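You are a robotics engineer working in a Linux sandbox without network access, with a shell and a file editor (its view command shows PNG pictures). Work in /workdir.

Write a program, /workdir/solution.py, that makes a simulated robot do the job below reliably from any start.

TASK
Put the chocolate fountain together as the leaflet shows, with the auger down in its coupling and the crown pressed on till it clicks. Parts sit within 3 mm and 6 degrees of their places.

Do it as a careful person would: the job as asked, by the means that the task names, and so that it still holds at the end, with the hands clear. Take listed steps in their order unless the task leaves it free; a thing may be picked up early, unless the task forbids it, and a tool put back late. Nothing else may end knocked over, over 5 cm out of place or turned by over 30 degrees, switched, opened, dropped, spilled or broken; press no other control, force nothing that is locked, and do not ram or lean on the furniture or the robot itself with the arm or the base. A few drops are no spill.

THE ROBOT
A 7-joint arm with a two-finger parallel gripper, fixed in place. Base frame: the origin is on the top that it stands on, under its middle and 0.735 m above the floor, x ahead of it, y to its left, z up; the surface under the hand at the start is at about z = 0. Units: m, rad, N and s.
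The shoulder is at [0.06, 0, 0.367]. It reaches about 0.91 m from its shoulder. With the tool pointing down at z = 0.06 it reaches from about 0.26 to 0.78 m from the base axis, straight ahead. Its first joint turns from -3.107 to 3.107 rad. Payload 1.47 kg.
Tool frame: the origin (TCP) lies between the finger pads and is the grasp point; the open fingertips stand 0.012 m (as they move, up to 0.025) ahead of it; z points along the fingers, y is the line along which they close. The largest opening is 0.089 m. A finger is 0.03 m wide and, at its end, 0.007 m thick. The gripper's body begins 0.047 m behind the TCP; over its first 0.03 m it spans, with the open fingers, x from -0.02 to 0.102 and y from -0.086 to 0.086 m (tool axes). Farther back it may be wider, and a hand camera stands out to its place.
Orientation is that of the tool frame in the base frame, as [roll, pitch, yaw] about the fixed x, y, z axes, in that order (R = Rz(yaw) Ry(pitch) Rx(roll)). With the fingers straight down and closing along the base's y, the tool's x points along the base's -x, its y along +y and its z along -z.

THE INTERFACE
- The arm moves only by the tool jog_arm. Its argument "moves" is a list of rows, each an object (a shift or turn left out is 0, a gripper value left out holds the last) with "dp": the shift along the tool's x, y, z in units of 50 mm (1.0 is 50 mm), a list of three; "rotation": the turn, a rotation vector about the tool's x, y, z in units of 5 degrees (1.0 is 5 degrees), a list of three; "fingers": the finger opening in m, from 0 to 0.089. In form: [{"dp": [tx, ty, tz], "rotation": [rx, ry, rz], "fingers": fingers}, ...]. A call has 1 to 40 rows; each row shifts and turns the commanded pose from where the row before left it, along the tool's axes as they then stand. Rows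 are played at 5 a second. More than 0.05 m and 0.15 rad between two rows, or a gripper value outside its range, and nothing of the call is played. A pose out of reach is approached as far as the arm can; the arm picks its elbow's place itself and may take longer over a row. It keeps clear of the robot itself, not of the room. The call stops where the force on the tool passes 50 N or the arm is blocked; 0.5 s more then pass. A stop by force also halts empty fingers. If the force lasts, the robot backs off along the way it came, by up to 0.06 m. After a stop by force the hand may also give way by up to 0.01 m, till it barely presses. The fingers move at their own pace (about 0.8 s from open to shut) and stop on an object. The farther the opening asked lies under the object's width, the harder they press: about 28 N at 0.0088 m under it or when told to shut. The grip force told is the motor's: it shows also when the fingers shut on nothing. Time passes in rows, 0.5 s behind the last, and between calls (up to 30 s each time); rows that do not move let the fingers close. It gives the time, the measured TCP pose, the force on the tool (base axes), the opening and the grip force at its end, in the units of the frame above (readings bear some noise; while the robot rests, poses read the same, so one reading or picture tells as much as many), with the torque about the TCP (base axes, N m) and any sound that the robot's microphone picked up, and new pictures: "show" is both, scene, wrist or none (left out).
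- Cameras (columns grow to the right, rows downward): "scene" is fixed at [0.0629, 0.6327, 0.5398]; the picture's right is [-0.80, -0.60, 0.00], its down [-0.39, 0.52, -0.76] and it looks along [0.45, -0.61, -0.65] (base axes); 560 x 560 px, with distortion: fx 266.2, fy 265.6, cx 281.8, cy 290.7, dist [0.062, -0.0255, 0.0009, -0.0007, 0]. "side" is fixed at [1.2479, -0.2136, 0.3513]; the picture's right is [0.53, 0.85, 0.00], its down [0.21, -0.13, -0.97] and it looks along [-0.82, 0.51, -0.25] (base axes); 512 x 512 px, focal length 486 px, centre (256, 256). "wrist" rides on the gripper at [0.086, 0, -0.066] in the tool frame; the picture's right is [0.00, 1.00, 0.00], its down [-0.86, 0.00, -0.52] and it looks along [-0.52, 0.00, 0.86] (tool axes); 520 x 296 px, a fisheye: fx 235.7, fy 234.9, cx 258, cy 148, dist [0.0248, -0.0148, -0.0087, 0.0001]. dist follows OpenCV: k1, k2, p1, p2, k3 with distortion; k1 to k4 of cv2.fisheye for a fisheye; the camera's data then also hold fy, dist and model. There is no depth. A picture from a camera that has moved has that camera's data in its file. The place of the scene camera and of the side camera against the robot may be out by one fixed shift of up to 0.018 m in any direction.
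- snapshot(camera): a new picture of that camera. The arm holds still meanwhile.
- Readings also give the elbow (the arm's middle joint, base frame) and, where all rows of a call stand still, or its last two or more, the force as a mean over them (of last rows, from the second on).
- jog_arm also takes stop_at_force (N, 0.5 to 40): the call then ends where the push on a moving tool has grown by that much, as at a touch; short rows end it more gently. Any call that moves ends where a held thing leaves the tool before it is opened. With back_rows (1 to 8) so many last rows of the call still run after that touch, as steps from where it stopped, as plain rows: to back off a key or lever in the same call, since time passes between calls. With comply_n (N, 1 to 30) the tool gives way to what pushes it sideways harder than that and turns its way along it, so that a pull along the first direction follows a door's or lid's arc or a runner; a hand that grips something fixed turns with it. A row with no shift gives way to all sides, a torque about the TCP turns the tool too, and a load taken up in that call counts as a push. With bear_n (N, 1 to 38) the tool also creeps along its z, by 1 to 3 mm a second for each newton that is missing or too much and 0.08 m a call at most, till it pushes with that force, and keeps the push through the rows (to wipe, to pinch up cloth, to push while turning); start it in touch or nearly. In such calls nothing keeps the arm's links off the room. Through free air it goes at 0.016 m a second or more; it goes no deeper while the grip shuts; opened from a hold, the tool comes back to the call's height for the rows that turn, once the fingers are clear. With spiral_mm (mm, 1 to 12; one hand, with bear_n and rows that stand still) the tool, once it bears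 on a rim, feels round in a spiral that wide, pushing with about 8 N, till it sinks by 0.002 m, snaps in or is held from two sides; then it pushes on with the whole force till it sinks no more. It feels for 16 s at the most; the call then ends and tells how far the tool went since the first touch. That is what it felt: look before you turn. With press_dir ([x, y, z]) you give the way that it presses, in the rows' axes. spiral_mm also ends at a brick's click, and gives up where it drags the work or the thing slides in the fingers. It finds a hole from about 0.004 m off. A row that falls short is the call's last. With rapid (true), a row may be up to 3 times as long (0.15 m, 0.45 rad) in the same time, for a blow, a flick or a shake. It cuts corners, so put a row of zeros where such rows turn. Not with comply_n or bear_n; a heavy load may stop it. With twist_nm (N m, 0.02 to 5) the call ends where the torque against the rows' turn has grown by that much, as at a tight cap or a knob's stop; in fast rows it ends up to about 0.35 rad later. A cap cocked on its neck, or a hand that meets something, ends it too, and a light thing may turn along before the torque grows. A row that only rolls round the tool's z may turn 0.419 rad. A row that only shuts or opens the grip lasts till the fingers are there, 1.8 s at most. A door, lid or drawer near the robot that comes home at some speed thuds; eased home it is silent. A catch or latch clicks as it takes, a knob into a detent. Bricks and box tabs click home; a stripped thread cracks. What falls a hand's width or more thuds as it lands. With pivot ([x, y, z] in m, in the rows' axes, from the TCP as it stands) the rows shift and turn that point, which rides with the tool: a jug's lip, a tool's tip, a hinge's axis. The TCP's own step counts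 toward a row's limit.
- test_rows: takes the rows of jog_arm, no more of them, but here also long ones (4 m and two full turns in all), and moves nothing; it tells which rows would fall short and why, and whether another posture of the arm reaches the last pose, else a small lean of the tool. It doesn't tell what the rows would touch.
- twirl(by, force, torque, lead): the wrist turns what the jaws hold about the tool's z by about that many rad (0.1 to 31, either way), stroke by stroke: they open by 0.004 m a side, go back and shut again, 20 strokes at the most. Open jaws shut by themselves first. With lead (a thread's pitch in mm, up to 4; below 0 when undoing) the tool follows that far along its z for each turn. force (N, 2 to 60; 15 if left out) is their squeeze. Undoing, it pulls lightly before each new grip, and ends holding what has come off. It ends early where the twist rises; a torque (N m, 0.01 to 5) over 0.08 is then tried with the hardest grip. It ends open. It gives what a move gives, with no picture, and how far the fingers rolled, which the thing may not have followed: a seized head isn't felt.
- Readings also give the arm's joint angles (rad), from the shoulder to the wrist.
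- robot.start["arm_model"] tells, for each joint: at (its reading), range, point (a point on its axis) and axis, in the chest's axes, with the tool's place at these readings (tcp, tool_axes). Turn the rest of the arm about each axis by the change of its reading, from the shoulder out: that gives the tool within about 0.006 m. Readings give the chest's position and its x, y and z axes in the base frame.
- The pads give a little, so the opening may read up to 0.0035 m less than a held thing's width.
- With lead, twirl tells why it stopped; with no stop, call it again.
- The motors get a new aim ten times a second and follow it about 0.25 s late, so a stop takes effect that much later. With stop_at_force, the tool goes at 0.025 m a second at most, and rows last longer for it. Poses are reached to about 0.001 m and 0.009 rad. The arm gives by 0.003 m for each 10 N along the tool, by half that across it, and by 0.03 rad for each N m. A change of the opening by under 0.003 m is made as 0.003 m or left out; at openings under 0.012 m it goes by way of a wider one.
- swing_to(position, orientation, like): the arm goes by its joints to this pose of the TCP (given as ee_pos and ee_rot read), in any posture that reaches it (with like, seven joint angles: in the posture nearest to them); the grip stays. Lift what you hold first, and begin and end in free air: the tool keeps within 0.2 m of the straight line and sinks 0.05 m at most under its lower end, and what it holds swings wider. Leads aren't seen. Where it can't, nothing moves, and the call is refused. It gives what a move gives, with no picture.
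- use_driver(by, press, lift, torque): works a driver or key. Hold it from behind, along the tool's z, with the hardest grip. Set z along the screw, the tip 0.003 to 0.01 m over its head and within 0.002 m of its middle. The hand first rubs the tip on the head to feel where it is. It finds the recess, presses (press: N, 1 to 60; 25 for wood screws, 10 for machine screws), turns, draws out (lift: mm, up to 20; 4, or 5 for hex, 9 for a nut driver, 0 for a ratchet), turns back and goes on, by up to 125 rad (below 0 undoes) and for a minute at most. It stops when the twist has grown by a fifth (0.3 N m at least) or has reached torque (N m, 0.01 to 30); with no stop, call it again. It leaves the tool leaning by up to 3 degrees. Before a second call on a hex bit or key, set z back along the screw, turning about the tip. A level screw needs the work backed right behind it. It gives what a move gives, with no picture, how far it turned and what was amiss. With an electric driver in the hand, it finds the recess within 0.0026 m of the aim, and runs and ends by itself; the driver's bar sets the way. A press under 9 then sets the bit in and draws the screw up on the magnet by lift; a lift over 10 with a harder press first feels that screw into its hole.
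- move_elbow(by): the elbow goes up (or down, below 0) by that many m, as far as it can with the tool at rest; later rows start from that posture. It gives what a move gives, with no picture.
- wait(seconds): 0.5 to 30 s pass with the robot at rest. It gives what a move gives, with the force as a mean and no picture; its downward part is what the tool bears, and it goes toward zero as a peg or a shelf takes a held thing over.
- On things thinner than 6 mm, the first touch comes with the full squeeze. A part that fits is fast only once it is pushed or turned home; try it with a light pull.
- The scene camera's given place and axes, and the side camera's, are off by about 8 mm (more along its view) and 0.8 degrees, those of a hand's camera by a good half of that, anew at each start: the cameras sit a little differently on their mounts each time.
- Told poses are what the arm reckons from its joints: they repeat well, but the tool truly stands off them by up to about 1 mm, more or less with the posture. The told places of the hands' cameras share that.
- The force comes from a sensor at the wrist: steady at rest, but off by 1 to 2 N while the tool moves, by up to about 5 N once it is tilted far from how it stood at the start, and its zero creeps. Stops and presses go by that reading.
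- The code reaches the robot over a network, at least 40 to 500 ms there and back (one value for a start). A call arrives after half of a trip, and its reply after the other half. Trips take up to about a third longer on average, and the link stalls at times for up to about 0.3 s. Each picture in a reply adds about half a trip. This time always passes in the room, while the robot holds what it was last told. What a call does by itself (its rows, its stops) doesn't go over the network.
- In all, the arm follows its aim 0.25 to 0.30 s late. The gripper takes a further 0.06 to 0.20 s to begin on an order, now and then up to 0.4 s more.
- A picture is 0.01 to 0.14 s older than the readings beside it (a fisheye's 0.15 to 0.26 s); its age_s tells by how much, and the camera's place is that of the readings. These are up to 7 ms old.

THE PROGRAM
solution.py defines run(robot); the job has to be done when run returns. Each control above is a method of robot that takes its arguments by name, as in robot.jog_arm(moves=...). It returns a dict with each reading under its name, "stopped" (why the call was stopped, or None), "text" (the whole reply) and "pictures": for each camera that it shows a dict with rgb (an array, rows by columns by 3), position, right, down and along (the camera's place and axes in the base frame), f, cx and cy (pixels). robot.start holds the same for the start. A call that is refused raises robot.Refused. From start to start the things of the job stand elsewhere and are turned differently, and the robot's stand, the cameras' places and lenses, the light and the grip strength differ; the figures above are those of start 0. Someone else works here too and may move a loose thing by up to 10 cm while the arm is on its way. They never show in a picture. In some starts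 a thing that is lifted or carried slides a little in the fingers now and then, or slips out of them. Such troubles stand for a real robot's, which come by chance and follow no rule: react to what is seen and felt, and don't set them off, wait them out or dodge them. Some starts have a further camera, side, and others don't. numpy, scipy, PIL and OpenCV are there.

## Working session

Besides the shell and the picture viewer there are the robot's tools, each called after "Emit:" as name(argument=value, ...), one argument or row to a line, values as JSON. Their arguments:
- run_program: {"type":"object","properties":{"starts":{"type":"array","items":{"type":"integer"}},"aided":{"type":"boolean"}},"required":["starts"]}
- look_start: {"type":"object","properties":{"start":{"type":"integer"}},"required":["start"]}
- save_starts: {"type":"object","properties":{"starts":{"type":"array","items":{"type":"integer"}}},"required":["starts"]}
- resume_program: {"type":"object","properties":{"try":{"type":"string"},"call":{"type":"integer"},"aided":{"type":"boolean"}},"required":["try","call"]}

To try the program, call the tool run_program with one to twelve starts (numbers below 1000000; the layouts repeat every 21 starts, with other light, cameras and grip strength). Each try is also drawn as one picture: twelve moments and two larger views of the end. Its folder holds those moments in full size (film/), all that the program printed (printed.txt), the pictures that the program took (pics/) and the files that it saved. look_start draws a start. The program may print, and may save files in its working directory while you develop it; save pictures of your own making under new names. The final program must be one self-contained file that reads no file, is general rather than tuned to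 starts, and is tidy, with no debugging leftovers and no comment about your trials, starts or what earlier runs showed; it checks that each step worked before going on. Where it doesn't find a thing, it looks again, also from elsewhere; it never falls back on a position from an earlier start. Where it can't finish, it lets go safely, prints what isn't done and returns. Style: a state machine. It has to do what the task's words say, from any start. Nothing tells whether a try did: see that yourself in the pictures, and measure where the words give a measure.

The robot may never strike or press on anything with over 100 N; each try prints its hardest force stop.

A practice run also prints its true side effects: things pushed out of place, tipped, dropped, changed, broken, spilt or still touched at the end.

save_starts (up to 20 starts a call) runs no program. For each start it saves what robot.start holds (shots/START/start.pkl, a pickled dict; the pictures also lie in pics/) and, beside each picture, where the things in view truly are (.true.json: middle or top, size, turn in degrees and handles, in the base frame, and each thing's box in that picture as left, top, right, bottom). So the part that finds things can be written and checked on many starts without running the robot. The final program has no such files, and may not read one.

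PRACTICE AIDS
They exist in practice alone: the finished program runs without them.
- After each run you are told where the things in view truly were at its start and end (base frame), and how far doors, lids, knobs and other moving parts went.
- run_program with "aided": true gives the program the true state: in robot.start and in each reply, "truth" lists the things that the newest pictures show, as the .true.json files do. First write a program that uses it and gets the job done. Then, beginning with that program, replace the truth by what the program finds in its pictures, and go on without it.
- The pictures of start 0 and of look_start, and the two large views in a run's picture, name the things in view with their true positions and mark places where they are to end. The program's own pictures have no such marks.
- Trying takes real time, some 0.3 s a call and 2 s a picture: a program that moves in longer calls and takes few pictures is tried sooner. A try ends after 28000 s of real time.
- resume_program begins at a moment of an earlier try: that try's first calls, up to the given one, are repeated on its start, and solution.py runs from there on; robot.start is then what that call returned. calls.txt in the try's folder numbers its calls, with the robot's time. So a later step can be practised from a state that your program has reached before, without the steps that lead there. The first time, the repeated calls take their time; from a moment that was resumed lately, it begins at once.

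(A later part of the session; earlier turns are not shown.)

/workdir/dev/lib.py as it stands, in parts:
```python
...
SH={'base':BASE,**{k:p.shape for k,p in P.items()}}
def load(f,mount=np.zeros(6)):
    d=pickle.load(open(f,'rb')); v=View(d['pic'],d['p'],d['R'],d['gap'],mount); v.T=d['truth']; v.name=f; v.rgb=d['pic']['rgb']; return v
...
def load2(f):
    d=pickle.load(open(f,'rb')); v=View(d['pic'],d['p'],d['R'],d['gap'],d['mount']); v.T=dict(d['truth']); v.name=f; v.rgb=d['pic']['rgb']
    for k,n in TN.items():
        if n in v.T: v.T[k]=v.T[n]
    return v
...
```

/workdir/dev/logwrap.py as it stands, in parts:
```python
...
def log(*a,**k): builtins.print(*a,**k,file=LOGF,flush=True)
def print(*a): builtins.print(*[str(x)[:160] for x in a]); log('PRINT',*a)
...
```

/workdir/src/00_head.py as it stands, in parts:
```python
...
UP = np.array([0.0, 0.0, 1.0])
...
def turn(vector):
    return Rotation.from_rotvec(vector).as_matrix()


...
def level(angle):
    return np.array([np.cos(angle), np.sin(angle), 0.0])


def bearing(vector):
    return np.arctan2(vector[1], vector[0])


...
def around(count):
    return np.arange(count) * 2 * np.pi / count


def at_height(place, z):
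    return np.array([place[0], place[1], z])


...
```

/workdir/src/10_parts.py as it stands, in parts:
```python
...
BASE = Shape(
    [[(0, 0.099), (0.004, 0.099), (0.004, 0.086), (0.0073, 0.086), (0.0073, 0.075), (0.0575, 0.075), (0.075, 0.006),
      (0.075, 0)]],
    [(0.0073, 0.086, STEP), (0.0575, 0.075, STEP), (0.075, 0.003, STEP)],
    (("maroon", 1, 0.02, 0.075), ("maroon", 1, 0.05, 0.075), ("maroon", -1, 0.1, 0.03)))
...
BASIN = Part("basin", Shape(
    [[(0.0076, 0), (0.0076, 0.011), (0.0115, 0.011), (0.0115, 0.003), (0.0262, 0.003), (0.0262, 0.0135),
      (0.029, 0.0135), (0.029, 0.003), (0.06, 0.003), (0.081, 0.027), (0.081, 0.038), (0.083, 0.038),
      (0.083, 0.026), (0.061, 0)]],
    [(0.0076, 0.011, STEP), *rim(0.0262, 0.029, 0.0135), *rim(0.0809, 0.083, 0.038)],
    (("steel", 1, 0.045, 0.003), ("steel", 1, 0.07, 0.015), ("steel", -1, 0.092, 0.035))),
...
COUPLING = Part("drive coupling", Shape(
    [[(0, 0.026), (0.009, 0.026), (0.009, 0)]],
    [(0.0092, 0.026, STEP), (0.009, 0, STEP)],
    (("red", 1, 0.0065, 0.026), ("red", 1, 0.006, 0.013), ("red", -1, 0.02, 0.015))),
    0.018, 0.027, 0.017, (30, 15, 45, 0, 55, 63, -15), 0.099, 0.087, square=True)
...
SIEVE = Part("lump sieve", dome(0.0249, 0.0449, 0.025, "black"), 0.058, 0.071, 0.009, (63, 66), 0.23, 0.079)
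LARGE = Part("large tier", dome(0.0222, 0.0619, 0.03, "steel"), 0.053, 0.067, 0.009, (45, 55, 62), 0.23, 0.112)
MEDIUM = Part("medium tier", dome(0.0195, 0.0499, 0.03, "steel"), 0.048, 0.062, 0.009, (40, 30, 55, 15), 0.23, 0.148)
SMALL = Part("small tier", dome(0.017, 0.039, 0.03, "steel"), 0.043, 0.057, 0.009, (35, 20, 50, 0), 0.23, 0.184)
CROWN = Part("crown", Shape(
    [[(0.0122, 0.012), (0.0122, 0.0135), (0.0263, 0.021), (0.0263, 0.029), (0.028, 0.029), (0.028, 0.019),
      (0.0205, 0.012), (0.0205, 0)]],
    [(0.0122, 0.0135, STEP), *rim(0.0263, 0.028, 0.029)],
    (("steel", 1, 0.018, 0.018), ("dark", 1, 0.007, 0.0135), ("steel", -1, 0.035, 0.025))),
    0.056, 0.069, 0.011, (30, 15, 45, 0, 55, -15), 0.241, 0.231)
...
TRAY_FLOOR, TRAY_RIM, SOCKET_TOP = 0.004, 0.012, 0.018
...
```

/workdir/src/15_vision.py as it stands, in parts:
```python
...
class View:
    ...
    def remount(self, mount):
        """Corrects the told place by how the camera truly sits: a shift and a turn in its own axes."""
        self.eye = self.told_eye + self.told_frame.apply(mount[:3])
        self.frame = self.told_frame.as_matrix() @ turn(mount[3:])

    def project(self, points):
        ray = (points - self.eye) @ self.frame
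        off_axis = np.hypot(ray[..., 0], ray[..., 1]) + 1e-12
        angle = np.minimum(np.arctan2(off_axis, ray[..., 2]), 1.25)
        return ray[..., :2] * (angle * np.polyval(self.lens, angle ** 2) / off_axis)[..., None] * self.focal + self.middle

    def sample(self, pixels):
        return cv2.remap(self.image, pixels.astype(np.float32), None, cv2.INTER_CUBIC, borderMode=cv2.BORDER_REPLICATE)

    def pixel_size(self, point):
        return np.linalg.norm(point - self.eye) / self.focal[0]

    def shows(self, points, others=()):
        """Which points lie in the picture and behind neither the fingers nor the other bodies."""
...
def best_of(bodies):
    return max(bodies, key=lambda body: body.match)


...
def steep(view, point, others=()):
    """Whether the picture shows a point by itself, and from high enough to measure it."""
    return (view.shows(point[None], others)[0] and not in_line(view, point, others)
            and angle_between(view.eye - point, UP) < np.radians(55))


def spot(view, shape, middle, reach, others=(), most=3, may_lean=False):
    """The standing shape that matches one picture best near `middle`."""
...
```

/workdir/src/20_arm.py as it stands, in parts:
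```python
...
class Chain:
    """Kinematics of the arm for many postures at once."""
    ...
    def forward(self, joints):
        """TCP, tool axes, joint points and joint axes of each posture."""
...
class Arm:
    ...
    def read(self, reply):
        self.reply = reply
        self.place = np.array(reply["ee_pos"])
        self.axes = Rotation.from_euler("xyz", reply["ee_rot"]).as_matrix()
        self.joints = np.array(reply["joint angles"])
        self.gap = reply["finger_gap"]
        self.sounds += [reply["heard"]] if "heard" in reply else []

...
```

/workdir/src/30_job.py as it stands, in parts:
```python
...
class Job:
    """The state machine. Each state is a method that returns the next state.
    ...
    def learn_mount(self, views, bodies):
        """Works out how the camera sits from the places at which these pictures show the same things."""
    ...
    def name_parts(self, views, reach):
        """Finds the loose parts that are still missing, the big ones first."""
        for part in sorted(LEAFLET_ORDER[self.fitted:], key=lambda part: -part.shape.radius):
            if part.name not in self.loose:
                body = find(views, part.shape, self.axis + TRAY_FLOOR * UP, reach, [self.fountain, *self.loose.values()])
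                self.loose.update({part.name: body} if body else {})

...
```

View /tmp/a.png

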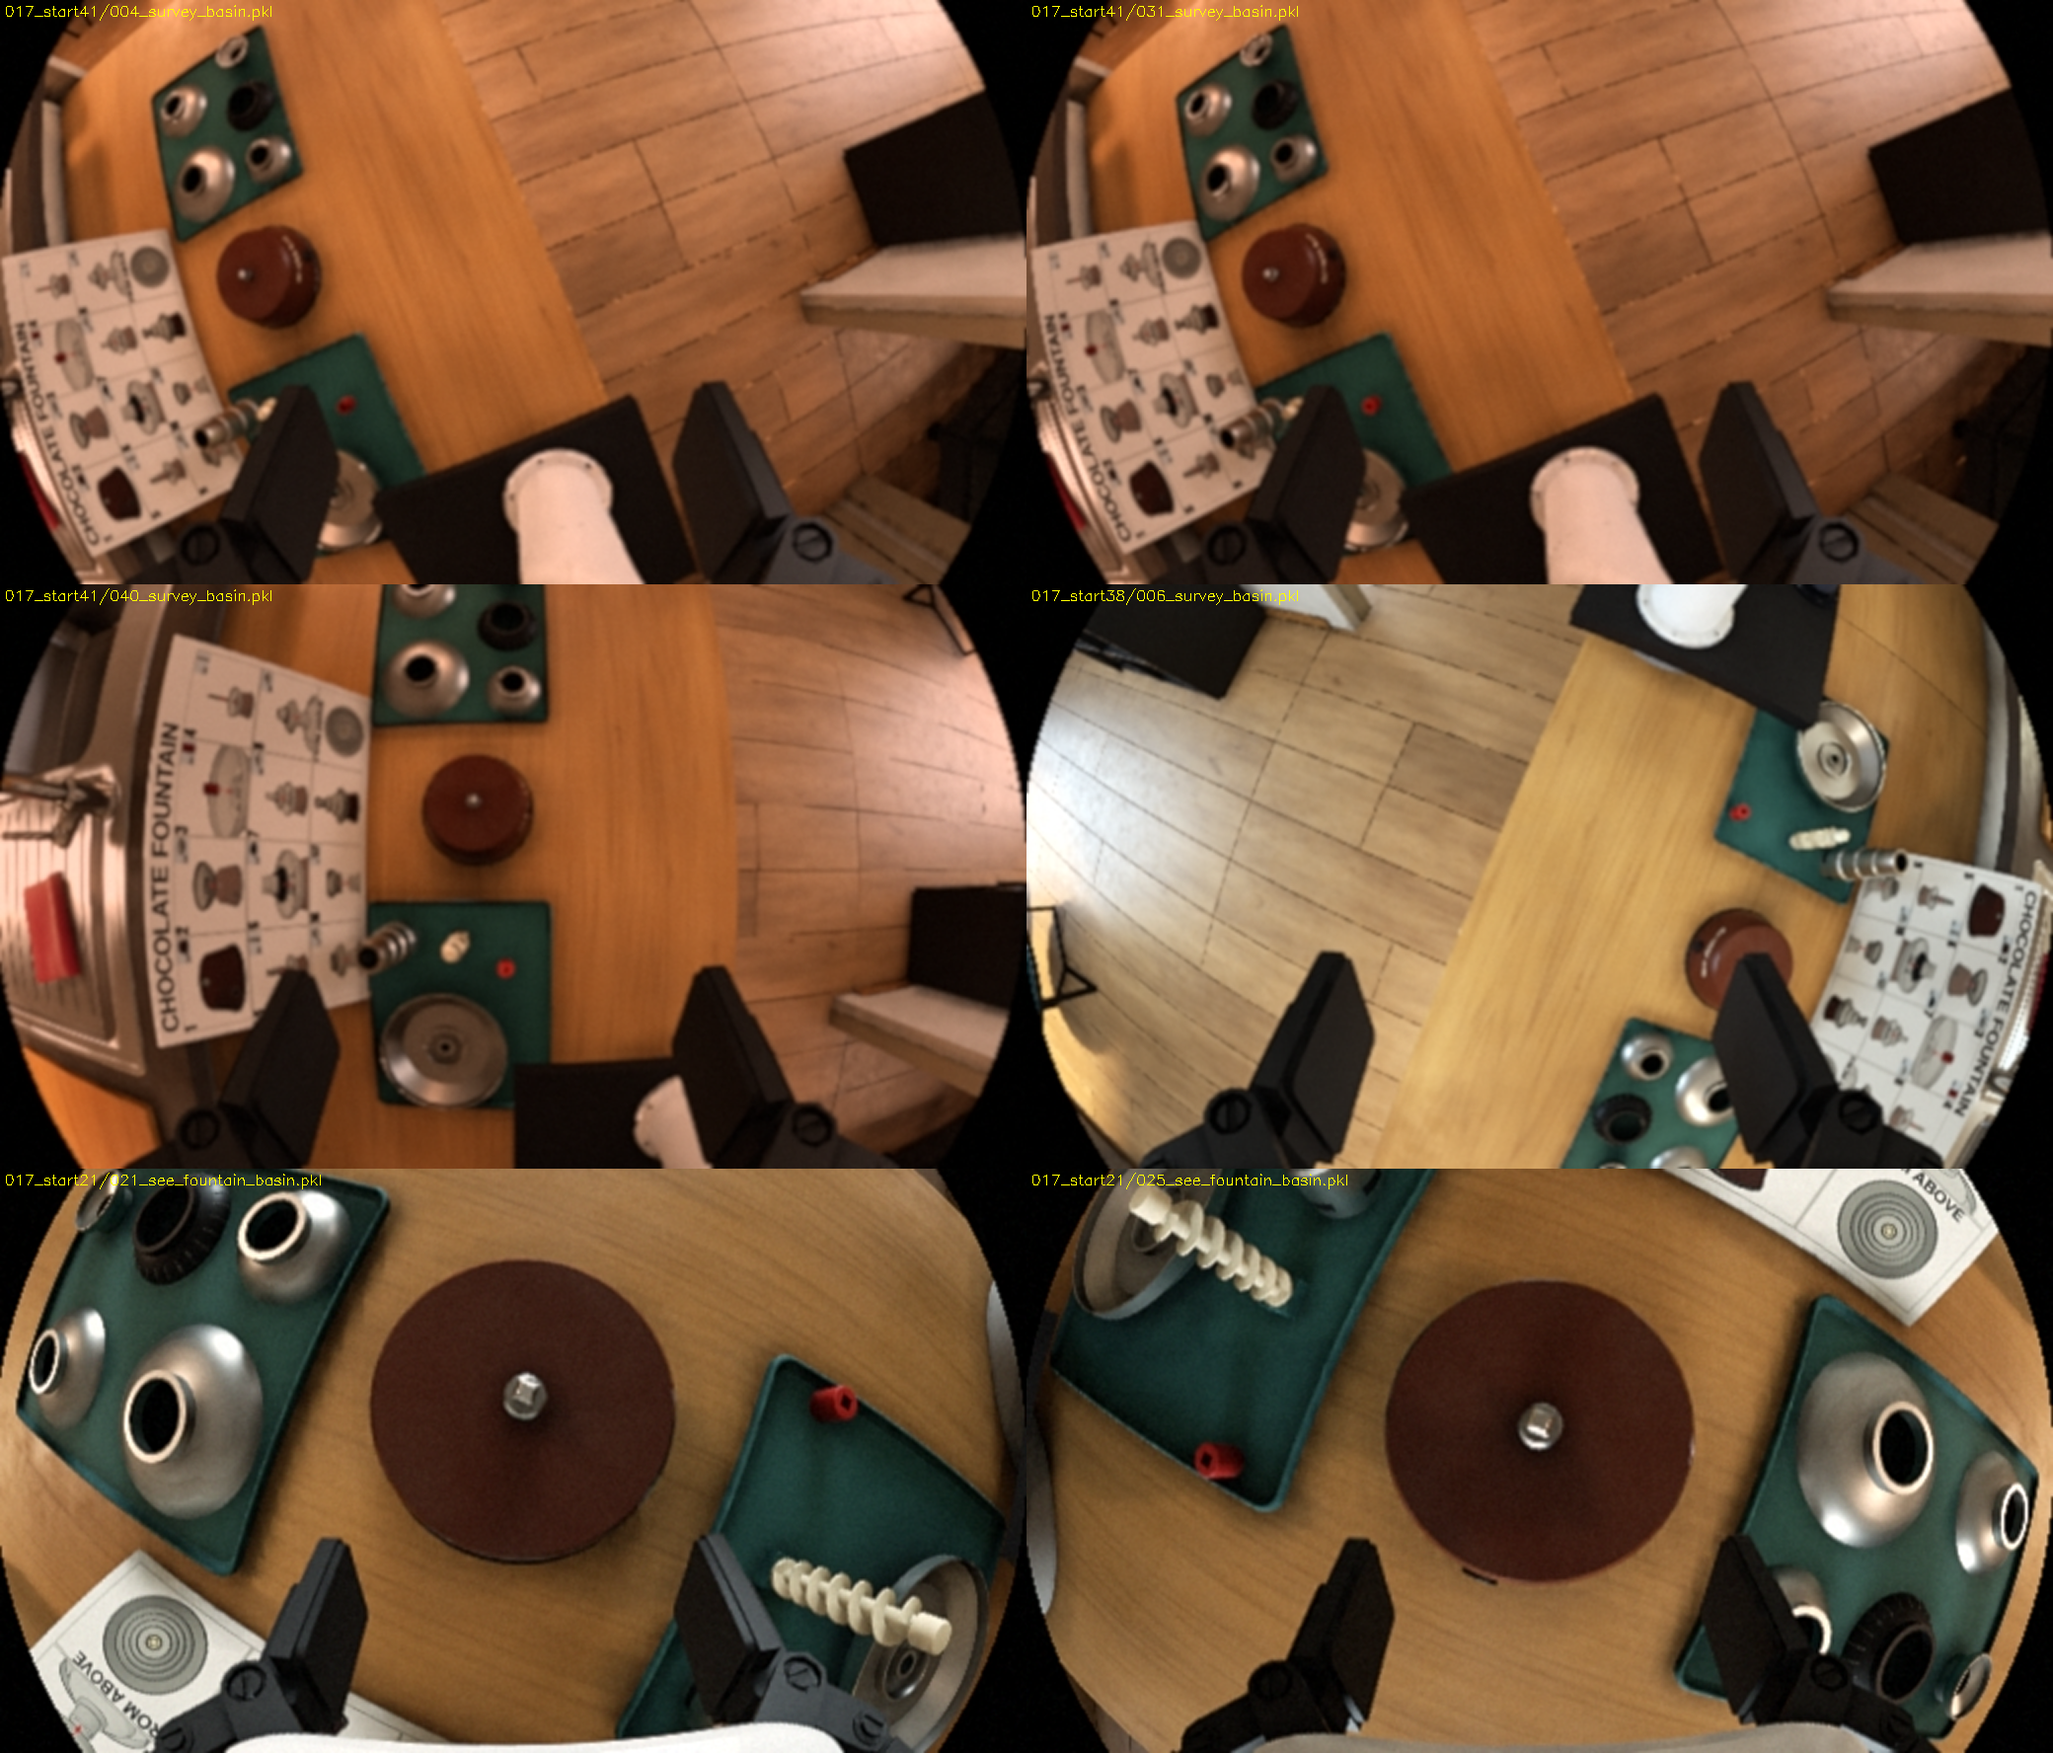

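```bash
cd /workdir && export OMP_NUM_THREADS=1 && cat > dev/w2.py <<'E'
exec(open('/workdir/dev/lib.py').read())
def chroma(c):
    l=np.log(np.maximum(c,0)+5); return np.array([np.median(l[:,0]-l[:,1]),np.median(l[:,2]-l[:,1]),np.median(l[:,1])])
for d in sorted(glob.glob('runs/01[3-7]_*')):
    fs=sorted(glob.glob(d+'/*survey*.pkl'))
    if not fs: continue
    vs=[load2(f) for f in fs[:5]]; T=load2(fs[-1]).T
    def col(points):
        out=[]
        for v in vs:
            s=v.shows(points)
            if s.any(): out.append(v.sample(v.project(points)[None])[0][s])
        return chroma(np.vstack(out)) if out else np.zeros(3)
    ring=lambda c,r,z: np.array([at_height(c,z)+r*level(a) for a in around(24)])
    row=[col(ring(T['base']['centre'],0.035,0.075))]
    row.append(col(ring(T['coupling']['centre'],0.025,0.004)) if 'coupling' in T else np.zeros(3))
    row.append(col(ring(T['large']['centre'],0.045,0.016)) if 'large' in T else np.zeros(3))
    # robot column
    pts=np.array([(0.06+0.03*np.cos(a),0.03*np.sin(a),z) for a in around(8) for z in (0.13,0.15,0.17)])
    row.append(col(pts))
    # fingers
    f=[]
    for v in vs:
        p=v.place+np.array([(0.0,s*0.05,z) for s in(-1,1) for z in (-0.01,0,0.005)])@v.axes.T
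        f.append(v.sample(v.project(p)[None])[0])
    row.append(chroma(np.vstack(f)))
    print(d[5:].ljust(12),*['%5.2f %5.2f %4.1f |'%tuple(r) for r in row])
E
echo "             base               tray               steel              column            fingers"; python dev/w2.py
```

```text
             base               tray               steel              column            fingers
013_start0    0.69 -0.38  3.5 | -0.56 -0.11  4.1 |  0.08 -0.14  4.7 |  0.04 -0.05  5.2 |  0.14 -0.15  2.8 |
013_start5    0.65 -0.34  3.5 | -0.55 -0.14  3.8 |  0.05 -0.12  4.8 |  0.10 -0.16  4.7 |  0.13 -0.16  3.0 |
014_start1    0.60 -0.33  3.7 | -0.58 -0.13  4.1 |  0.05 -0.17  4.6 |  0.03 -0.05  5.2 |  0.13 -0.17  3.0 |
014_start18   0.77 -0.37  3.3 | -0.49 -0.10  3.7 |  0.08 -0.11  4.7 |  0.13 -0.14  4.6 |  0.12 -0.07  3.1 |
014_start3    0.66 -0.39  3.5 | -0.53 -0.19  3.9 |  0.10 -0.18  4.7 |  0.09 -0.14  5.0 |  0.13 -0.15  2.9 |
014_start5    0.66 -0.36  3.6 | -0.55 -0.13  3.8 |  0.05 -0.13  4.8 |  0.10 -0.17  4.7 |  0.15 -0.15  3.0 |
015_start1    0.61 -0.33  3.7 | -0.57 -0.12  4.1 |  0.04 -0.17  4.6 |  0.03 -0.05  5.2 |  0.13 -0.15  3.0 |
015_start10   0.75 -0.44  3.4 | -0.48 -0.20  3.9 |  0.07 -0.17  4.6 |  0.11 -0.14  4.9 |  0.18 -0.22  2.9 |
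015_start11   0.60 -0.38  3.6 | -0.60 -0.16  3.8 |  0.05 -0.17  4.7 |  0.05 -0.13  5.0 |  0.11 -0.15  2.9 |
015_start12   0.78 -0.40  3.4 | -0.50 -0.07  3.9 |  0.12 -0.14  4.8 |  0.17 -0.18  4.7 |  0.29 -0.30  4.2 |
015_start18   0.77 -0.38  3.2 | -0.50 -0.09  3.6 |  0.09 -0.12  4.7 |  0.13 -0.14  4.6 |  0.10 -0.08  3.1 |
015_start4    0.71 -0.42  3.5 | -0.60 -0.15  4.0 |  0.04 -0.15  4.7 |  0.06 -0.12  5.1 |  0.10 -0.18  3.2 |
015_start8    0.69 -0.41  3.4 | -0.65 -0.12  3.9 |  0.05 -0.17  4.6 |  0.03 -0.07  5.1 |  0.02 -0.05  3.1 |
015_start9    0.73 -0.32  3.2 | -0.65 -0.01  3.6 |  0.07 -0.10  4.6 |  0.11 -0.14  4.4 |  0.13 -0.05  2.6 |
016_start13   0.70 -0.43  3.6 | -0.57 -0.15  3.9 |  0.04 -0.15  4.8 |  0.11 -0.17  5.0 |  0.13 -0.18  3.2 |
016_start14   0.76 -0.48  3.5 | -0.42 -0.27  3.8 |  0.15 -0.24  4.9 |  0.17 -0.26  4.7 |  0.22 -0.28  3.1 |
016_start15   0.71 -0.38  3.2 | -0.64 -0.08  3.7 |  0.06 -0.14  4.5 |  0.11 -0.18  4.4 |  0.13 -0.15  2.7 |
016_start16   0.63 -0.29  3.6 | -0.60 -0.09  3.9 |  0.05 -0.10  4.9 |  0.07 -0.09  5.0 |  0.01 -0.02  3.4 |
016_start17   0.70 -0.45  3.3 | -0.60 -0.18  3.9 |  0.04 -0.17  4.6 |  0.04 -0.10  5.2 |  0.03 -0.12  3.2 |
016_start19   0.68 -0.42  3.5 | -0.55 -0.19  4.0 |  0.13 -0.22  4.6 |  0.05 -0.09  5.3 |  0.17 -0.23  3.1 |
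016_start2    0.74 -0.45  3.7 | -0.51 -0.18  4.0 |  0.13 -0.20  4.7 |  0.09 -0.08  5.3 |  0.18 -0.20  3.2 |
016_start20   0.71 -0.40  3.6 | -0.57 -0.11  4.1 |  0.09 -0.15  4.8 |  0.08 -0.09  5.1 |  0.16 -0.20  3.2 |
016_start4    0.67 -0.39  3.5 | -0.60 -0.15  4.0 |  0.05 -0.16  4.7 |  0.04 -0.08  5.2 |  0.10 -0.17  3.2 |
016_start6    0.73 -0.45  3.6 | -0.58 -0.13  4.0 |  0.07 -0.15  4.9 |  0.11 -0.19  4.8 |  0.06 -0.10  3.3 |
016_start7    0.65 -0.36  3.8 | -0.53 -0.13  4.2 |  0.06 -0.14  5.0 |  0.09 -0.10  5.3 |  0.05 -0.08  3.6 |
016_start8    0.69 -0.41  3.4 | -0.65 -0.11  3.9 |  0.05 -0.17  4.6 |  0.03 -0.08  5.1 |  0.03 -0.04  3.1 |
017_start21   0.68 -0.39  3.5 | -0.51 -0.18  3.9 |  0.06 -0.15  4.8 |  0.09 -0.11  5.0 |  0.09 -0.12  2.9 |
017_start24   0.75 -0.41  3.3 | -0.52 -0.18  3.8 |  0.12 -0.18  4.6 |  0.09 -0.11  5.0 |  0.20 -0.17  2.9 |
017_start26   0.69 -0.37  3.5 | -0.57 -0.12  3.8 |  0.04 -0.13  4.8 |  0.09 -0.16  4.8 |  0.08 -0.15  3.0 |
017_start28   0.63 -0.34  3.7 | -0.62 -0.08  4.1 |  0.04 -0.11  4.7 |  0.01 -0.02  5.3 |  0.11 -0.11  3.2 |
017_start29   0.61 -0.31  3.5 | -0.66 -0.05  4.1 |  0.01 -0.10  4.9 |  0.03 -0.10  5.0 |  0.02 -0.08  3.2 |
017_start30   0.66 -0.39  3.6 | -0.62 -0.09  3.9 |  0.07 -0.17  4.7 |  0.11 -0.20  4.7 |  0.14 -0.20  2.9 |
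017_start33   0.71 -0.41  3.7 | -0.58 -0.10  3.9 |  0.08 -0.14  4.7 |  0.13 -0.18  4.8 |  0.15 -0.21  3.1 |
017_start35   0.75 -0.36  3.5 | -0.52 -0.11  3.8 |  0.12 -0.12  4.7 |  0.17 -0.17  4.7 |  0.20 -0.12  3.1 |
017_start38   0.58 -0.34  4.0 | -0.31 -0.10  4.4 |  0.05 -0.13  5.0 | -0.00 -0.00  5.5 |  0.10 -0.12  3.5 |
017_start39   0.66 -0.36  3.6 | -0.59 -0.10  3.9 |  0.08 -0.15  4.7 |  0.10 -0.19  4.8 |  0.10 -0.12  3.0 |
017_start40   0.67 -0.32  3.3 | -0.59 -0.10  3.8 |  0.05 -0.09  4.6 |  0.09 -0.10  4.8 |  0.10 -0.06  2.9 |
017_start41   0.91 -0.55  3.5 | -0.40 -0.24  4.0 |  0.29 -0.25  4.6 |  0.25 -0.15  5.3 |  0.40 -0.31  3.0 |
```

```bash
cd /workdir && export OMP_NUM_THREADS=1 && grep -h "ERR survey" runs/01[567]_*/log.txt | sed 's/.*mount//' ; cat > dev/w3.py <<'E'
exec(open('/workdir/dev/lib.py').read())
d=sys.argv[1]
fs=sorted(glob.glob(d+'/*survey*.pkl')); vs=[load2(f) for f in fs]; T=vs[-1].T
print('used',pickle.load(open(sorted(glob.glob(d+'/*.pkl'))[-1],'rb'))['mount']*1000)
for v in vs:
    v.remount(np.zeros(6)); row=[]
    for k in SH:
        if k in T:
            foot=np.array([*T[k]['centre'][:2],T[k]['foot_top_z'][0]])
            if steep(v,foot+SH[k].height*UP):
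                b=spot(v,SH[k],foot,0.03); row.append('%s %s %.2f'%(k[:3],np.round((b.foot-foot)[:2]*1000).astype(int).tolist(),b.match))
    print(v.name[-22:],v.eye,' '.join(row))
E
python dev/w3.py runs/017_start21
```

```text
 [0.9, 0.9, -5.4, 3.8, 15.6, -1.9]
 [-1.4, 1.6, 6.0, -4.2, 6.9, -2.1]
 [4.7, -0.4, 0.2, 2.7, 4.0, 2.8]
 [-1.9, 1.8, 24.2, 1.2, 1.3, 4.7]
 [0.3, 3.1, 2.5, -4.6, 6.1, 1.9]
 [0.1, -1.9, -4.4, 0.0, 6.6, 5.9]
 [4.1, 2.4, -5.9, 2.0, 0.5, 5.1]
 [0.9, -1.3, 0.8, 1.3, -5.2, -0.4]
 [2.0, -0.1, 0.7, 2.2, 15.2, -8.5]
 [1.5, 1.1, 5.8, -4.2, -1.6, 3.4]
 [0.3, -0.8, 4.1, -8.6, -0.1, 4.4]
 [1.5, 6.8, 5.6, -1.2, -0.1, 5.0]
 [1.6, 0.6, 0.7, -5.1, 3.2, 9.7]
 [1.8, -1.4, -9.8, -4.3, 7.8, 1.9]
 [2.8, -0.7, 1.8, 0.4, 3.9, -1.3]
 [4.7, 1.8, 2.1, 0.4, 5.5, -7.7]
 [-2.9, -2.5, 7.0, -2.9, -3.8, 6.9]
 [-0.2, -2.0, -4.4, -0.3, 7.2, 6.3]
 [-3.8, -1.6, -3.5, -0.0, 9.4, -1.1]
 [4.4, 1.3, -3.4, -4.5, -7.5, 6.3]
 [3.8, 2.3, -5.8, 2.0, 1.4, 5.0]
 [-7.5, 10.6, -3.5, 23.3, 9.4, 8.4]
 [-1.6, 3.3, -3.5, 3.2, 7.4, 2.9]
 [3.9, 0.9, -2.8, -5.1, 10.0, 9.3]
 [1.1, 0.4, 4.8, -1.2, -7.1, 5.9]
 [0.7, 1.8, 0.5, -2.0, -1.8, 1.6]
 [-0.0, 1.2, -9.8, -4.2, -0.6, 1.0]
 [-2.2, 7.2, 2.6, 0.6, 2.2, 4.5]
 [-2.8, 2.2, -5.5, 1.6, -0.9, 3.7]
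 [0.0, 0.0, 0.0, 0.0, 0.0, 0.0]
 [-0.6, 4.2, 4.5, -3.7, -4.5, -3.4]
 [2.8, -0.6, -1.5, -2.2, 4.4, -1.5]
 [1.5, 2.2, 8.9, -5.6, 3.1, 7.9]
 [0.0, 0.0, 0.0, 0.0, 0.0, 0.0]
 [0.0, 0.0, 0.0, 0.0, 0.0, 0.0]
 [0.0, 0.0, 0.0, 0.0, 0.0, 0.0]
 [0.0, 0.0, 0.0, 0.0, 0.0, 0.0]
 [0.0, 0.0, 0.0, 0.0, 0.0, 0.0]
 [0.0, 0.0, 0.0, 0.0, 0.0, 0.0]
 [0.0, 0.0, 0.0, 0.0, 0.0, 0.0]
 [0.0, 0.0, 0.0, 0.0, 0.0, 0.0]
 [0.0, 0.0, 0.0, 0.0, 0.0, 0.0]
used [-7.54 10.58 -3.49 23.34  9.39  8.38]
1/005_survey_basin.pkl [ 0.31 -0.04  0.62] bas [-7, 4] 0.64 cou [-5, 4] 0.66 tow [-6, 1] 0.54 sie [-11, 5] 0.53 lar [-11, 3] 0.57 med [-12, 4] 0.56 sma [-9, 4] 0.53 cro [-14, 3] 0.56
1/008_survey_basin.pkl [0.45 0.2  0.5 ] bas [1, 2] 0.43 bas [5, 0] 0.58 cou [4, 3] 0.68 aug [5, 1] 0.72 tow [6, -1] 0.72 sie [-3, 4] 0.59 lar [-2, 1] 0.54 med [-4, 2] 0.60 sma [-1, 4] 0.53 cro [-6, 4] 0.85
1/011_survey_basin.pkl [0.24 0.26 0.37] bas [0, 4] 0.40 cou [-3, 6] 0.82 aug [-4, 3] 0.64
1/014_survey_basin.pkl [0.68 0.26 0.37] sie [-4, -2] 0.45 lar [-1, -4] 0.46 med [-5, -6] 0.49 sma [0, -1] 0.48 cro [-7, -1] 0.52
1/018_survey_basin.pkl [0.24 0.27 0.44] bas [-6, -3] 0.53 bas [-1, -3] 0.54 cou [-4, -1] 0.76 aug [-2, -5] 0.63 tow [-2, -7] 0.60
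```

```bash
cd /workdir && export OMP_NUM_THREADS=1 && cat > dev/w4.py <<'E'
exec(open('/workdir/dev/lib.py').read())
d=sys.argv[1]
fs=sorted(glob.glob(d+'/*survey*.pkl')); views=[load2(f) for f in fs]; T=views[-1].T
for v in views: v.remount(np.zeros(6)); print(v.name[-22:],v.eye,'heading %.0f'%np.degrees(bearing(v.axes[:,0])))
J=Job.__new__(Job); J.mount=np.zeros(6); J.fitted=0; J.loose={}
base=spot(views[0],BASE,np.array([.38,-.07,0]),0.5); J.axis=at_height(base.foot,0); print(base.foot,base.match)
rough={'base':base}
for part in (BASIN, LARGE, MEDIUM, SIEVE, SMALL, CROWN, COUPLING):
    rough[part.name] = best_of(spot(view, part.shape, J.axis + TRAY_FLOOR * UP, 0.45) for view in views[2:4])
    print(part.name,rough[part.name].foot*1000,'%.2f'%rough[part.name].match)
J.learn_mount(views[:4],rough); print(J.mount*1000)
for v,n,b in J.sightings: print('  ',v.name[-22:-17],n,b.foot*1000,'%.2f'%b.match)
for v in views: v.remount(J.mount)
J.name_parts(views[1:],0.55)
J.learn_mount(views,{'base':base,**J.loose}); print(J.mount*1000)
for v,n,b in J.sightings: print('  ',v.name[-22:-17],n,b.foot*1000,'%.2f'%b.match)
E
python dev/w4.py runs/017_start21
```

```text
1/005_survey_basin.pkl [ 0.31 -0.04  0.62] heading -23
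1/008_survey_basin.pkl [0.45 0.2  0.5 ] heading 85
1/011_survey_basin.pkl [0.24 0.26 0.37] heading 180
1/014_survey_basin.pkl [0.68 0.26 0.37] heading -45
1/018_survey_basin.pkl [0.24 0.27 0.44] heading -0
[ 0.45  0.26 -0.  ] 0.6347623117923533
basin [137.66 310.58   4.  ] 0.41
large tier [654.5  332.73   4.  ] 0.46
medium tier [800.46 341.52   4.  ] 0.48
lump sieve [731.8  216.58   4.  ] 0.45
small tier [630.03 210.94   4.  ] 0.48
crown [831.46 216.18   4.  ] 0.51
drive coupling [292.92 184.96   4.  ] 0.82
[ 0.91  4.04  0.9   7.68 -3.53 18.31]
   1/005 base [459.52 262.34  -0.  ] 0.65
   1/005 large tier [652.69 335.75   4.  ] 0.60
   1/005 medium tier [802.3  345.08   4.  ] 0.56
   1/005 lump sieve [731.64 218.     4.  ] 0.53
   1/005 small tier [626.98 212.78   4.  ] 0.55
   1/005 crown [831.84 213.03   4.  ] 0.57
   1/005 drive coupling [295.8  184.66   4.  ] 0.66
   1/008 base [459.96 261.56  -0.  ] 0.48
   1/008 basin [143.82 313.03   4.  ] 0.60
   1/008 large tier [654.88 333.9    4.  ] 0.53
   1/008 medium tier [801.81 341.55   4.  ] 0.59
   1/008 lump sieve [732.05 216.75   4.  ] 0.60
   1/008 small tier [627.88 212.36   4.  ] 0.53
   1/008 crown [830.34 213.69   4.  ] 0.83
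   1/008 drive coupling [298.99 184.32   4.  ] 0.74
   1/011 basin [139.82 311.98   4.  ] 0.42
   1/011 drive coupling [292.57 183.89   4.  ] 0.81
   1/014 large tier [654.9 333.6   4. ] 0.43
   1/014 medium tier [801.24 340.41   4.  ] 0.48
   1/014 lump sieve [730.52 216.74   4.  ] 0.43
   1/014 small tier [628.51 212.95   4.  ] 0.47
   1/014 crown [830.04 214.4    4.  ] 0.53
[-6.43  2.29 -7.97  5.86  6.9  19.19]
   1/005 base [460.68 262.72  -0.  ] 0.59
   1/005 large tier [654.22 338.08   4.  ] 0.59
   1/005 medium tier [805.4  349.35   4.  ] 0.59
   1/005 lump sieve [735.94 222.63   4.  ] 0.53
   1/005 small tier [631.1  215.88   4.  ] 0.53
   1/005 crown [837.63 219.15   4.  ] 0.55
   1/005 tower [292.94 364.38   4.  ] 0.55
   1/008 base [457.31 264.66  -0.  ] 0.56
   1/008 basin [137.69 313.65   4.  ] 0.59
   1/008 large tier [654.69 341.43   4.  ] 0.63
   1/008 medium tier [807.63 351.23   4.  ] 0.62
   1/008 lump sieve [734.42 222.09   4.  ] 0.66
   1/008 small tier [627.54 216.     4.  ] 0.53
   1/008 crown [837.79 219.05   4.  ] 0.89
   1/008 tower [289.63 364.6    4.  ] 0.46
   1/008 drive coupling [294.25 185.37   4.  ] 0.73
   1/011 basin [137.81 306.37   4.  ] 0.75
   1/011 drive coupling [294.28 176.94   4.  ] 0.79
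   1/014 large tier [658.4  339.99   4.  ] 0.53
   1/014 medium tier [806.08 347.54   4.  ] 0.53
   1/014 lump sieve [736.32 222.25   4.  ] 0.57
   1/014 small tier [631.82 217.04   4.  ] 0.63
   1/014 crown [837.   219.53   4.  ] 0.74
   1/018 base [456.69 261.    -0.  ] 0.66
   1/018 basin [136.84 310.59   4.  ] 0.60
   1/018 drive coupling [292.44 181.78   4.  ] 0.72
```

```bash
cd /workdir && export OMP_NUM_THREADS=1 && cat > dev/w5.py <<'E'
"""true mount from truth, per-view residuals"""
exec(open('/workdir/dev/lib.py').read())
def true_sightings(d,mount,reach):
    S=[]
    fs=sorted(glob.glob(d+'/*survey*.pkl'))+sorted(glob.glob(d+'/*see_fountain_basin.pkl'))[:4]
    for f in fs:
        v=load2(f); v.remount(mount)
        for k in SH:
            if k in v.T and k not in('auger','tower'):
                foot=np.array([*v.T[k]['centre'][:2],0 if k=='base' else TRAY_FLOOR])
                if steep(v,foot+SH[k].height*UP):
                    b=spot(v,SH[k],foot,reach,most=1)
                    if b.match>0.42: S.append((v,k,v.project(b.top),foot+SH[k].height*UP))
    return S
def true_mount(d,verbose=False):
    m=np.zeros(6)
    for reach in (0.016,0.005):
        S=true_sightings(d,m,reach)
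        def err(x):
            for v in {s[0] for s in S}: v.remount(x)
            return np.concatenate([(v.project(p)-px)/np.hypot(0.5,0.0006/v.pixel_size(p)) for v,k,px,p in S])
        m=least_squares(err,m,loss='cauchy',x_scale=0.001).x; err(m)
    if verbose:
        for v in sorted({s[0] for s in S},key=lambda v:v.name):
            print(v.name[-30:],v.eye,'hd %.0f'%np.degrees(bearing(v.axes[:,0])),' '.join('%s%s'%(k[:3],np.round(v.project(p)-px,1).tolist()) for w,k,px,p in S if w is v))
    return m
if __name__=='__main__':
  for d in sys.argv[1:]:
    m=true_mount(d,True); print(d,'true',m*1000,'used',pickle.load(open(sorted(glob.glob(d+'/*.pkl'))[-1],'rb'))['mount']*1000)
E
python dev/w5.py runs/017_start21 runs/015_start12 runs/017_start24; grep -E "^  #([0-9]|1[0-9]) " runs/017_start21/log.txt | cut -c1-200
```

```text
7_start21/005_survey_basin.pkl [ 0.31 -0.03  0.63] hd -23 bas[1.5, -0.4] cou[0.5, -0.2] sie[2.1, -0.3] lar[1.4, -0.5] med[2.0, -0.4] sma[2.1, -0.1] cro[1.8, -0.2]
7_start21/008_survey_basin.pkl [0.44 0.2  0.51] hd 85 bas[0.4, 3.6] bas[0.7, 3.0] cou[0.5, 3.0] sie[0.1, 2.8] lar[-0.0, 3.2] med[-0.5, 3.0] sma[0.2, 3.0] cro[-0.2, 2.5]
7_start21/011_survey_basin.pkl [0.24 0.25 0.38] hd 180 bas[-1.5, 1.7] cou[-0.5, 1.5]
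7_start21/014_survey_basin.pkl [0.68 0.27 0.38] hd -45 sie[0.2, -0.1] lar[0.8, 0.8] med[-0.2, 0.8] sma[0.8, -0.1] cro[-0.3, -0.1]
7_start21/018_survey_basin.pkl [0.23 0.28 0.45] hd -0 bas[-0.5, -0.4] bas[0.2, -0.3] cou[0.1, -0.7]
t21/021_see_fountain_basin.pkl [0.46 0.29 0.24] hd -68 bas[2.1, -3.3] cou[0.2, -2.2] sie[-0.8, 0.4] sma[-0.5, -0.4]
t21/025_see_fountain_basin.pkl [0.46 0.24 0.24] hd 113 bas[1.6, -4.1] cou[-0.2, -0.4] lar[-0.2, -2.5]
t21/029_see_fountain_basin.pkl [0.47 0.22 0.4 ] hd 113 bas[0.1, 1.8] bas[0.2, 2.3] cou[-0.2, 1.7] lar[-0.6, 1.3] med[-0.7, 0.9] sma[0.2, 1.5]
t21/032_see_fountain_basin.pkl [0.42 0.31 0.46] hd -45 bas[-0.1, -0.1] cou[-0.1, -0.2] sie[-1.4, 0.3] lar[-1.0, 0.2] med[-1.5, 0.3] sma[-0.7, 0.0]
runs/017_start21 true [-6.37  8.18 -8.17 22.76  7.51  4.26] used [-7.54 10.58 -3.49 23.34  9.39  8.38]
5_start12/005_survey_basin.pkl [ 0.31 -0.04  0.6 ] hd -23 bas[0.4, 0.1] sie[0.7, -0.0] lar[0.4, 0.2] med[0.3, -0.1] cro[0.3, 0.1]
5_start12/008_survey_basin.pkl [ 0.5  -0.15  0.48] hd -88 bas[-0.4, -0.4] bas[0.0, -0.1] cou[0.1, -0.5] sie[-0.2, -0.4] lar[-0.2, -0.2] med[-0.5, -0.1] sma[-0.2, -0.2] cro[-0.5, -0.3]
5_start12/011_survey_basin.pkl [ 0.72 -0.22  0.35] hd 45 bas[0.8, 1.1] cou[1.3, 0.9]
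5_start12/015_survey_basin.pkl [ 0.22 -0.25  0.35] hd 68 bas[-0.2, 0.3] sie[-0.0, 0.3] lar[-0.3, 0.2] med[0.0, 0.4] sma[-0.2, 0.3] cro[-0.0, 0.2]
t12/018_see_fountain_basin.pkl [ 0.49 -0.24  0.21] hd 90 bas[-0.1, 0.5] cou[0.1, 0.1] lar[-0.3, -0.0] sma[0.0, -0.4]
t12/022_see_fountain_basin.pkl [ 0.5  -0.19  0.21] hd -112 cou[-0.0, -1.4] sma[0.3, -1.2]
runs/015_start12 true [-1.17  2.96 22.72  4.66 -0.26  7.08] used [-1.9   1.76 24.21  1.18  1.32  4.73]
7_start24/004_survey_basin.pkl [ 0.31 -0.04  0.62] hd -23 bas[1.2, 0.3] bas[1.1, -0.4] cou[1.0, 0.1] sie[1.7, 0.1] lar[1.4, -0.0] sma[2.1, 0.5]
7_start24/007_survey_basin.pkl [ 0.49 -0.03  0.5 ] hd -137 bas[0.5, -0.2] bas[-0.3, 0.1] cou[0.1, -0.2] sie[-0.2, -0.4] lar[0.0, -0.3] med[-0.1, 0.1] sma[-0.1, -0.6] cro[-0.1, -0.8]
7_start24/010_survey_basin.pkl [0.23 0.15 0.37] hd -68 bas[-0.0, -0.5] cou[0.5, -0.5]
7_start24/014_survey_basin.pkl [ 0.59 -0.31  0.37] hd 67 bas[-0.6, 0.6] cou[-0.4, 0.4] sie[0.2, 0.7] lar[-0.0, 0.4] med[-0.1, 1.0] sma[0.0, 0.6] cro[-1.0, 0.6]
t24/017_see_fountain_basin.pkl [ 0.44 -0.09  0.24] hd 90 bas[-0.4, -0.2] cou[-0.9, -0.0] lar[-0.4, -0.2] sma[0.2, -0.0]
t24/021_see_fountain_basin.pkl [ 0.44 -0.06  0.24] hd -90 bas[3.3, -0.3] cou[0.6, -0.0] lar[0.3, -0.1]
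t24/025_see_fountain_basin.pkl [ 0.44 -0.09  0.24] hd 90 bas[-0.2, 0.1] cou[-0.8, 0.1] lar[-0.5, -0.2] sma[0.1, 0.0]
runs/017_start24 true [-1.24  1.32 -1.79  0.63  6.01  0.17] used [-1.57  3.29 -3.46  3.24  7.4   2.89]
  #1 jog_a  t1.2 p[0.1256, 0.3766, 0.4002] F[0.1, -0.1, -0.3] g0.0888  
  #2 swing ([0.73, -0.8, 0.06, 2.32, -0.13, 1.39, -0.61], 'dq 0.00') t3.5 p[0.2881, 0.1896, 0.4826] F[0.3, 0.0, 0.0] g0.0888  
  #3 swing ([0.18, -1.26, 0.01, 2.48, -0.28, 1.46, 0.55], 'dq 0.02') t5.8 p[0.2742, -0.0264, 0.5191] F[0.1, 0.1, 0.0] g0.0888  
  #4 wait {'seconds': 0.5} t6.8 p[0.2744, -0.0261, 0.5191] F[0.4, -0.1, -0.1] g0.0888  
  #5 snap
  #6 swing ([0.17, -0.33, -0.02, 2.27, 0.58, 1.14, -1.57], 'dq 0.03') t10.7 p[0.4456, 0.1634, 0.399] F[-0.4, -0.2, -0.2] g0.0888  
  #7 wait {'seconds': 0.5} t11.8 p[0.4454, 0.1634, 0.3991] F[-0.5, -0.2, -0.2] g0.0888  
  #8 snap
  #9 swing ([0.49, -0.04, 0.16, 2.26, 0.33, 1.37, -2.63], 'dq 0.16') t14.0 p[0.2765, 0.2571, 0.2693] F[-0.1, 0.0, -0.2] g0.0888  
  #10 wait {'seconds': 0.5} t15.1 p[0.2766, 0.257, 0.2694] F[-0.4, -0.2, 0.1] g0.0888  
  #11 snap
  #12 swing ([0.63, 0.64, -0.03, 1.4, -0.6, 1.09, 1.68], 'dq 0.03') t20.9 p[0.6522, 0.2896, 0.2694] F[0.3, -0.1, -0.1] g0.0888  
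  #13 wait {'seconds': 0.5} t22.0 p[0.652, 0.2896, 0.2694] F[0.3, -0.3, 0.0] g0.0888  
  #14 snap
  #15 swing ([0.99, -0.03, 0.04, 2.05, -0.59, 1.12, 1.69], 'dq 0.05') t46.4 p[0.3951, 0.3569, 0.3665] F[0.3, 0.0, -0.2] g0.0888  
  #16 swing ([1.45, -0.69, 0.01, 2.69, -0.59, 1.15, 1.7], 'dq 0.01') t47.9 p[0.2002, 0.2716, 0.339] F[-0.1, -0.1, -0.2] g0.0888  
  #17 wait {'seconds': 0.5} t49.0 p[0.2003, 0.2717, 0.3388] F[0.3, -0.2, -0.3] g0.0888  
  #18 snap
  #19 swing ([0.89, 0.55, -0.0, 1.9, -0.56, 1.04, 2.44], 'dq 0.01') t54.4 p[0.4382, 0.315, 0.1329] F[0.5, -0.2, -0.1] g0.0888  
```

```bash
cd /workdir && export OMP_NUM_THREADS=1 && cat > dev/w6.py <<'E'
"""which extra error explains the per-view residuals"""
__name__='x'
exec(open('/workdir/dev/w5.py').read())
import re
chain=Chain(pickle.load(open('shots/0/start.pkl','rb')))
for d in sys.argv[1:]:
    Q={}; q=None
    for l in open(d+'/log.txt'):
        m=re.match(r"  #(\d+) swing \((\[.*?\])",l)
        if m: q=eval(m[2])
        m=re.match(r"  #(\d+) snap",l)
        if m: Q[int(m[1])]=q
    m0=true_mount(d); S=true_sightings(d,m0,0.008)
    views=sorted({s[0] for s in S},key=lambda v:v.name)
    for v in views:
        _,_,pts,ax=chain.forward(Q[int(v.name.split('/')[-1][:3])]); v.pts,v.ax=pts[0],ax[0]
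    def run(kind,n,prior):
        def err(x):
            for v in views:
                v.remount(x[:6]); e=x[6:]
                if kind=='joints':
                    w=e@v.ax; v.eye=v.eye+(np.cross(v.ax,v.eye-v.pts)*e[:,None]).sum(0); v.frame=turn(w)@v.frame
                if kind=='tilt': v.frame=turn(e)@v.frame
                if kind=='shift': v.eye=v.eye+e
            return np.concatenate([(v.project(p)-px)/np.hypot(0.4,0.0005/v.pixel_size(p)) for v,k,px,p in S]+[x[6:]/prior])
        r=least_squares(err,np.r_[m0,np.zeros(n)],loss='cauchy',x_scale=0.001); e=err(r.x)
        print(d[5:],kind,'rms %.2f'%np.sqrt(np.mean(e[:len(e)-n]**2)),r.x[:6]*1000,r.x[6:]*1000)
    run('none',0,1); run('joints',7,0.02); run('tilt',3,0.02); run('shift',3,0.02)
E
python dev/w6.py runs/017_start21 runs/017_start24 runs/017_start26 runs/017_start30 runs/016_start14
```

```text
017_start21 none rms 3.06 [-5.27  9.01 -8.55 24.8   4.82  2.86] []
017_start21 joints rms 0.42 [-2.25  3.58 -9.04  7.39 -0.48 12.69] [ 2.82 -2.52  0.86  3.38 -9.4  -2.7  -5.17]
017_start21 tilt rms 2.32 [-4.68  8.39 -7.98 19.81  2.22 -0.67] [-3.76 -2.85 -1.77]
017_start21 shift rms 2.77 [-5.19 10.01 -4.4  24.42  3.75  1.77] [ 0.92 -1.18  3.77]
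017_start24 none rms 1.34 [-1.26  1.34 -1.81  0.66  5.95  0.07] []
017_start24 joints rms 0.50 [-0.03  1.75 -1.91 -0.29  4.12  1.46] [-2.47 -1.37  2.59  2.08 -2.15  0.54 -0.09]
017_start24 tilt rms 0.97 [-0.94  1.25 -1.92  0.55  5.56 -1.38] [-1.78  1.81 -1.21]
017_start24 shift rms 1.12 [-0.21  1.42 -7.09  0.87  3.85 -0.25] [-0.77 -0.27 -5.19]
017_start26 none rms 0.42 [ 3.43  0.29 -2.49 -6.21 10.96  8.9 ] []
017_start26 joints rms 0.39 [ 3.63  0.13 -2.74 -6.85 10.16 10.38] [ 0.33  0.4  -0.03  0.44 -0.57 -0.71 -1.11]
017_start26 tilt rms 0.41 [ 3.54  0.25 -2.5  -6.46 10.58  7.94] [-0.34 -0.03 -1.02]
017_start26 shift rms 0.41 [ 3.41  0.33 -1.61 -6.1  10.88  8.91] [-0.08 -0.06  0.84]
017_start30 none rms 0.91 [ 0.01  1.75 -9.07 -3.19 -0.96  3.36] []
017_start30 joints rms 0.45 [ 0.72  1.02 -8.97 -5.12 -2.54  6.8 ] [ 0.27 -0.52 -1.72 -0.66 -0.37  0.1  -3.07]
017_start30 tilt rms 0.61 [ 0.42  0.58 -9.57 -7.75 -1.05  5.91] [-1.26 -2.57  1.73]
017_start30 shift rms 0.54 [ 0.81  0.79 -2.81 -6.59 -1.95  4.68] [ 0.91 -0.43  6.63]
016_start14 none rms 0.93 [ 0.57  1.71  5.4  -2.05  0.03  2.99] []
016_start14 joints rms 0.74 [ 0.33  1.01  5.02 -3.77  1.64  2.91] [ 0.87  0.91 -1.46 -0.51 -0.56 -1.08  1.16]
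016_start14 tilt rms 0.74 [ 0.57  1.08  5.06 -4.6   0.26  4.34] [-0.79 -1.84  0.85]
016_start14 shift rms 0.76 [ 0.81  1.27  0.69 -3.82 -0.35  3.76] [ 0.61 -0.29 -4.45]
```

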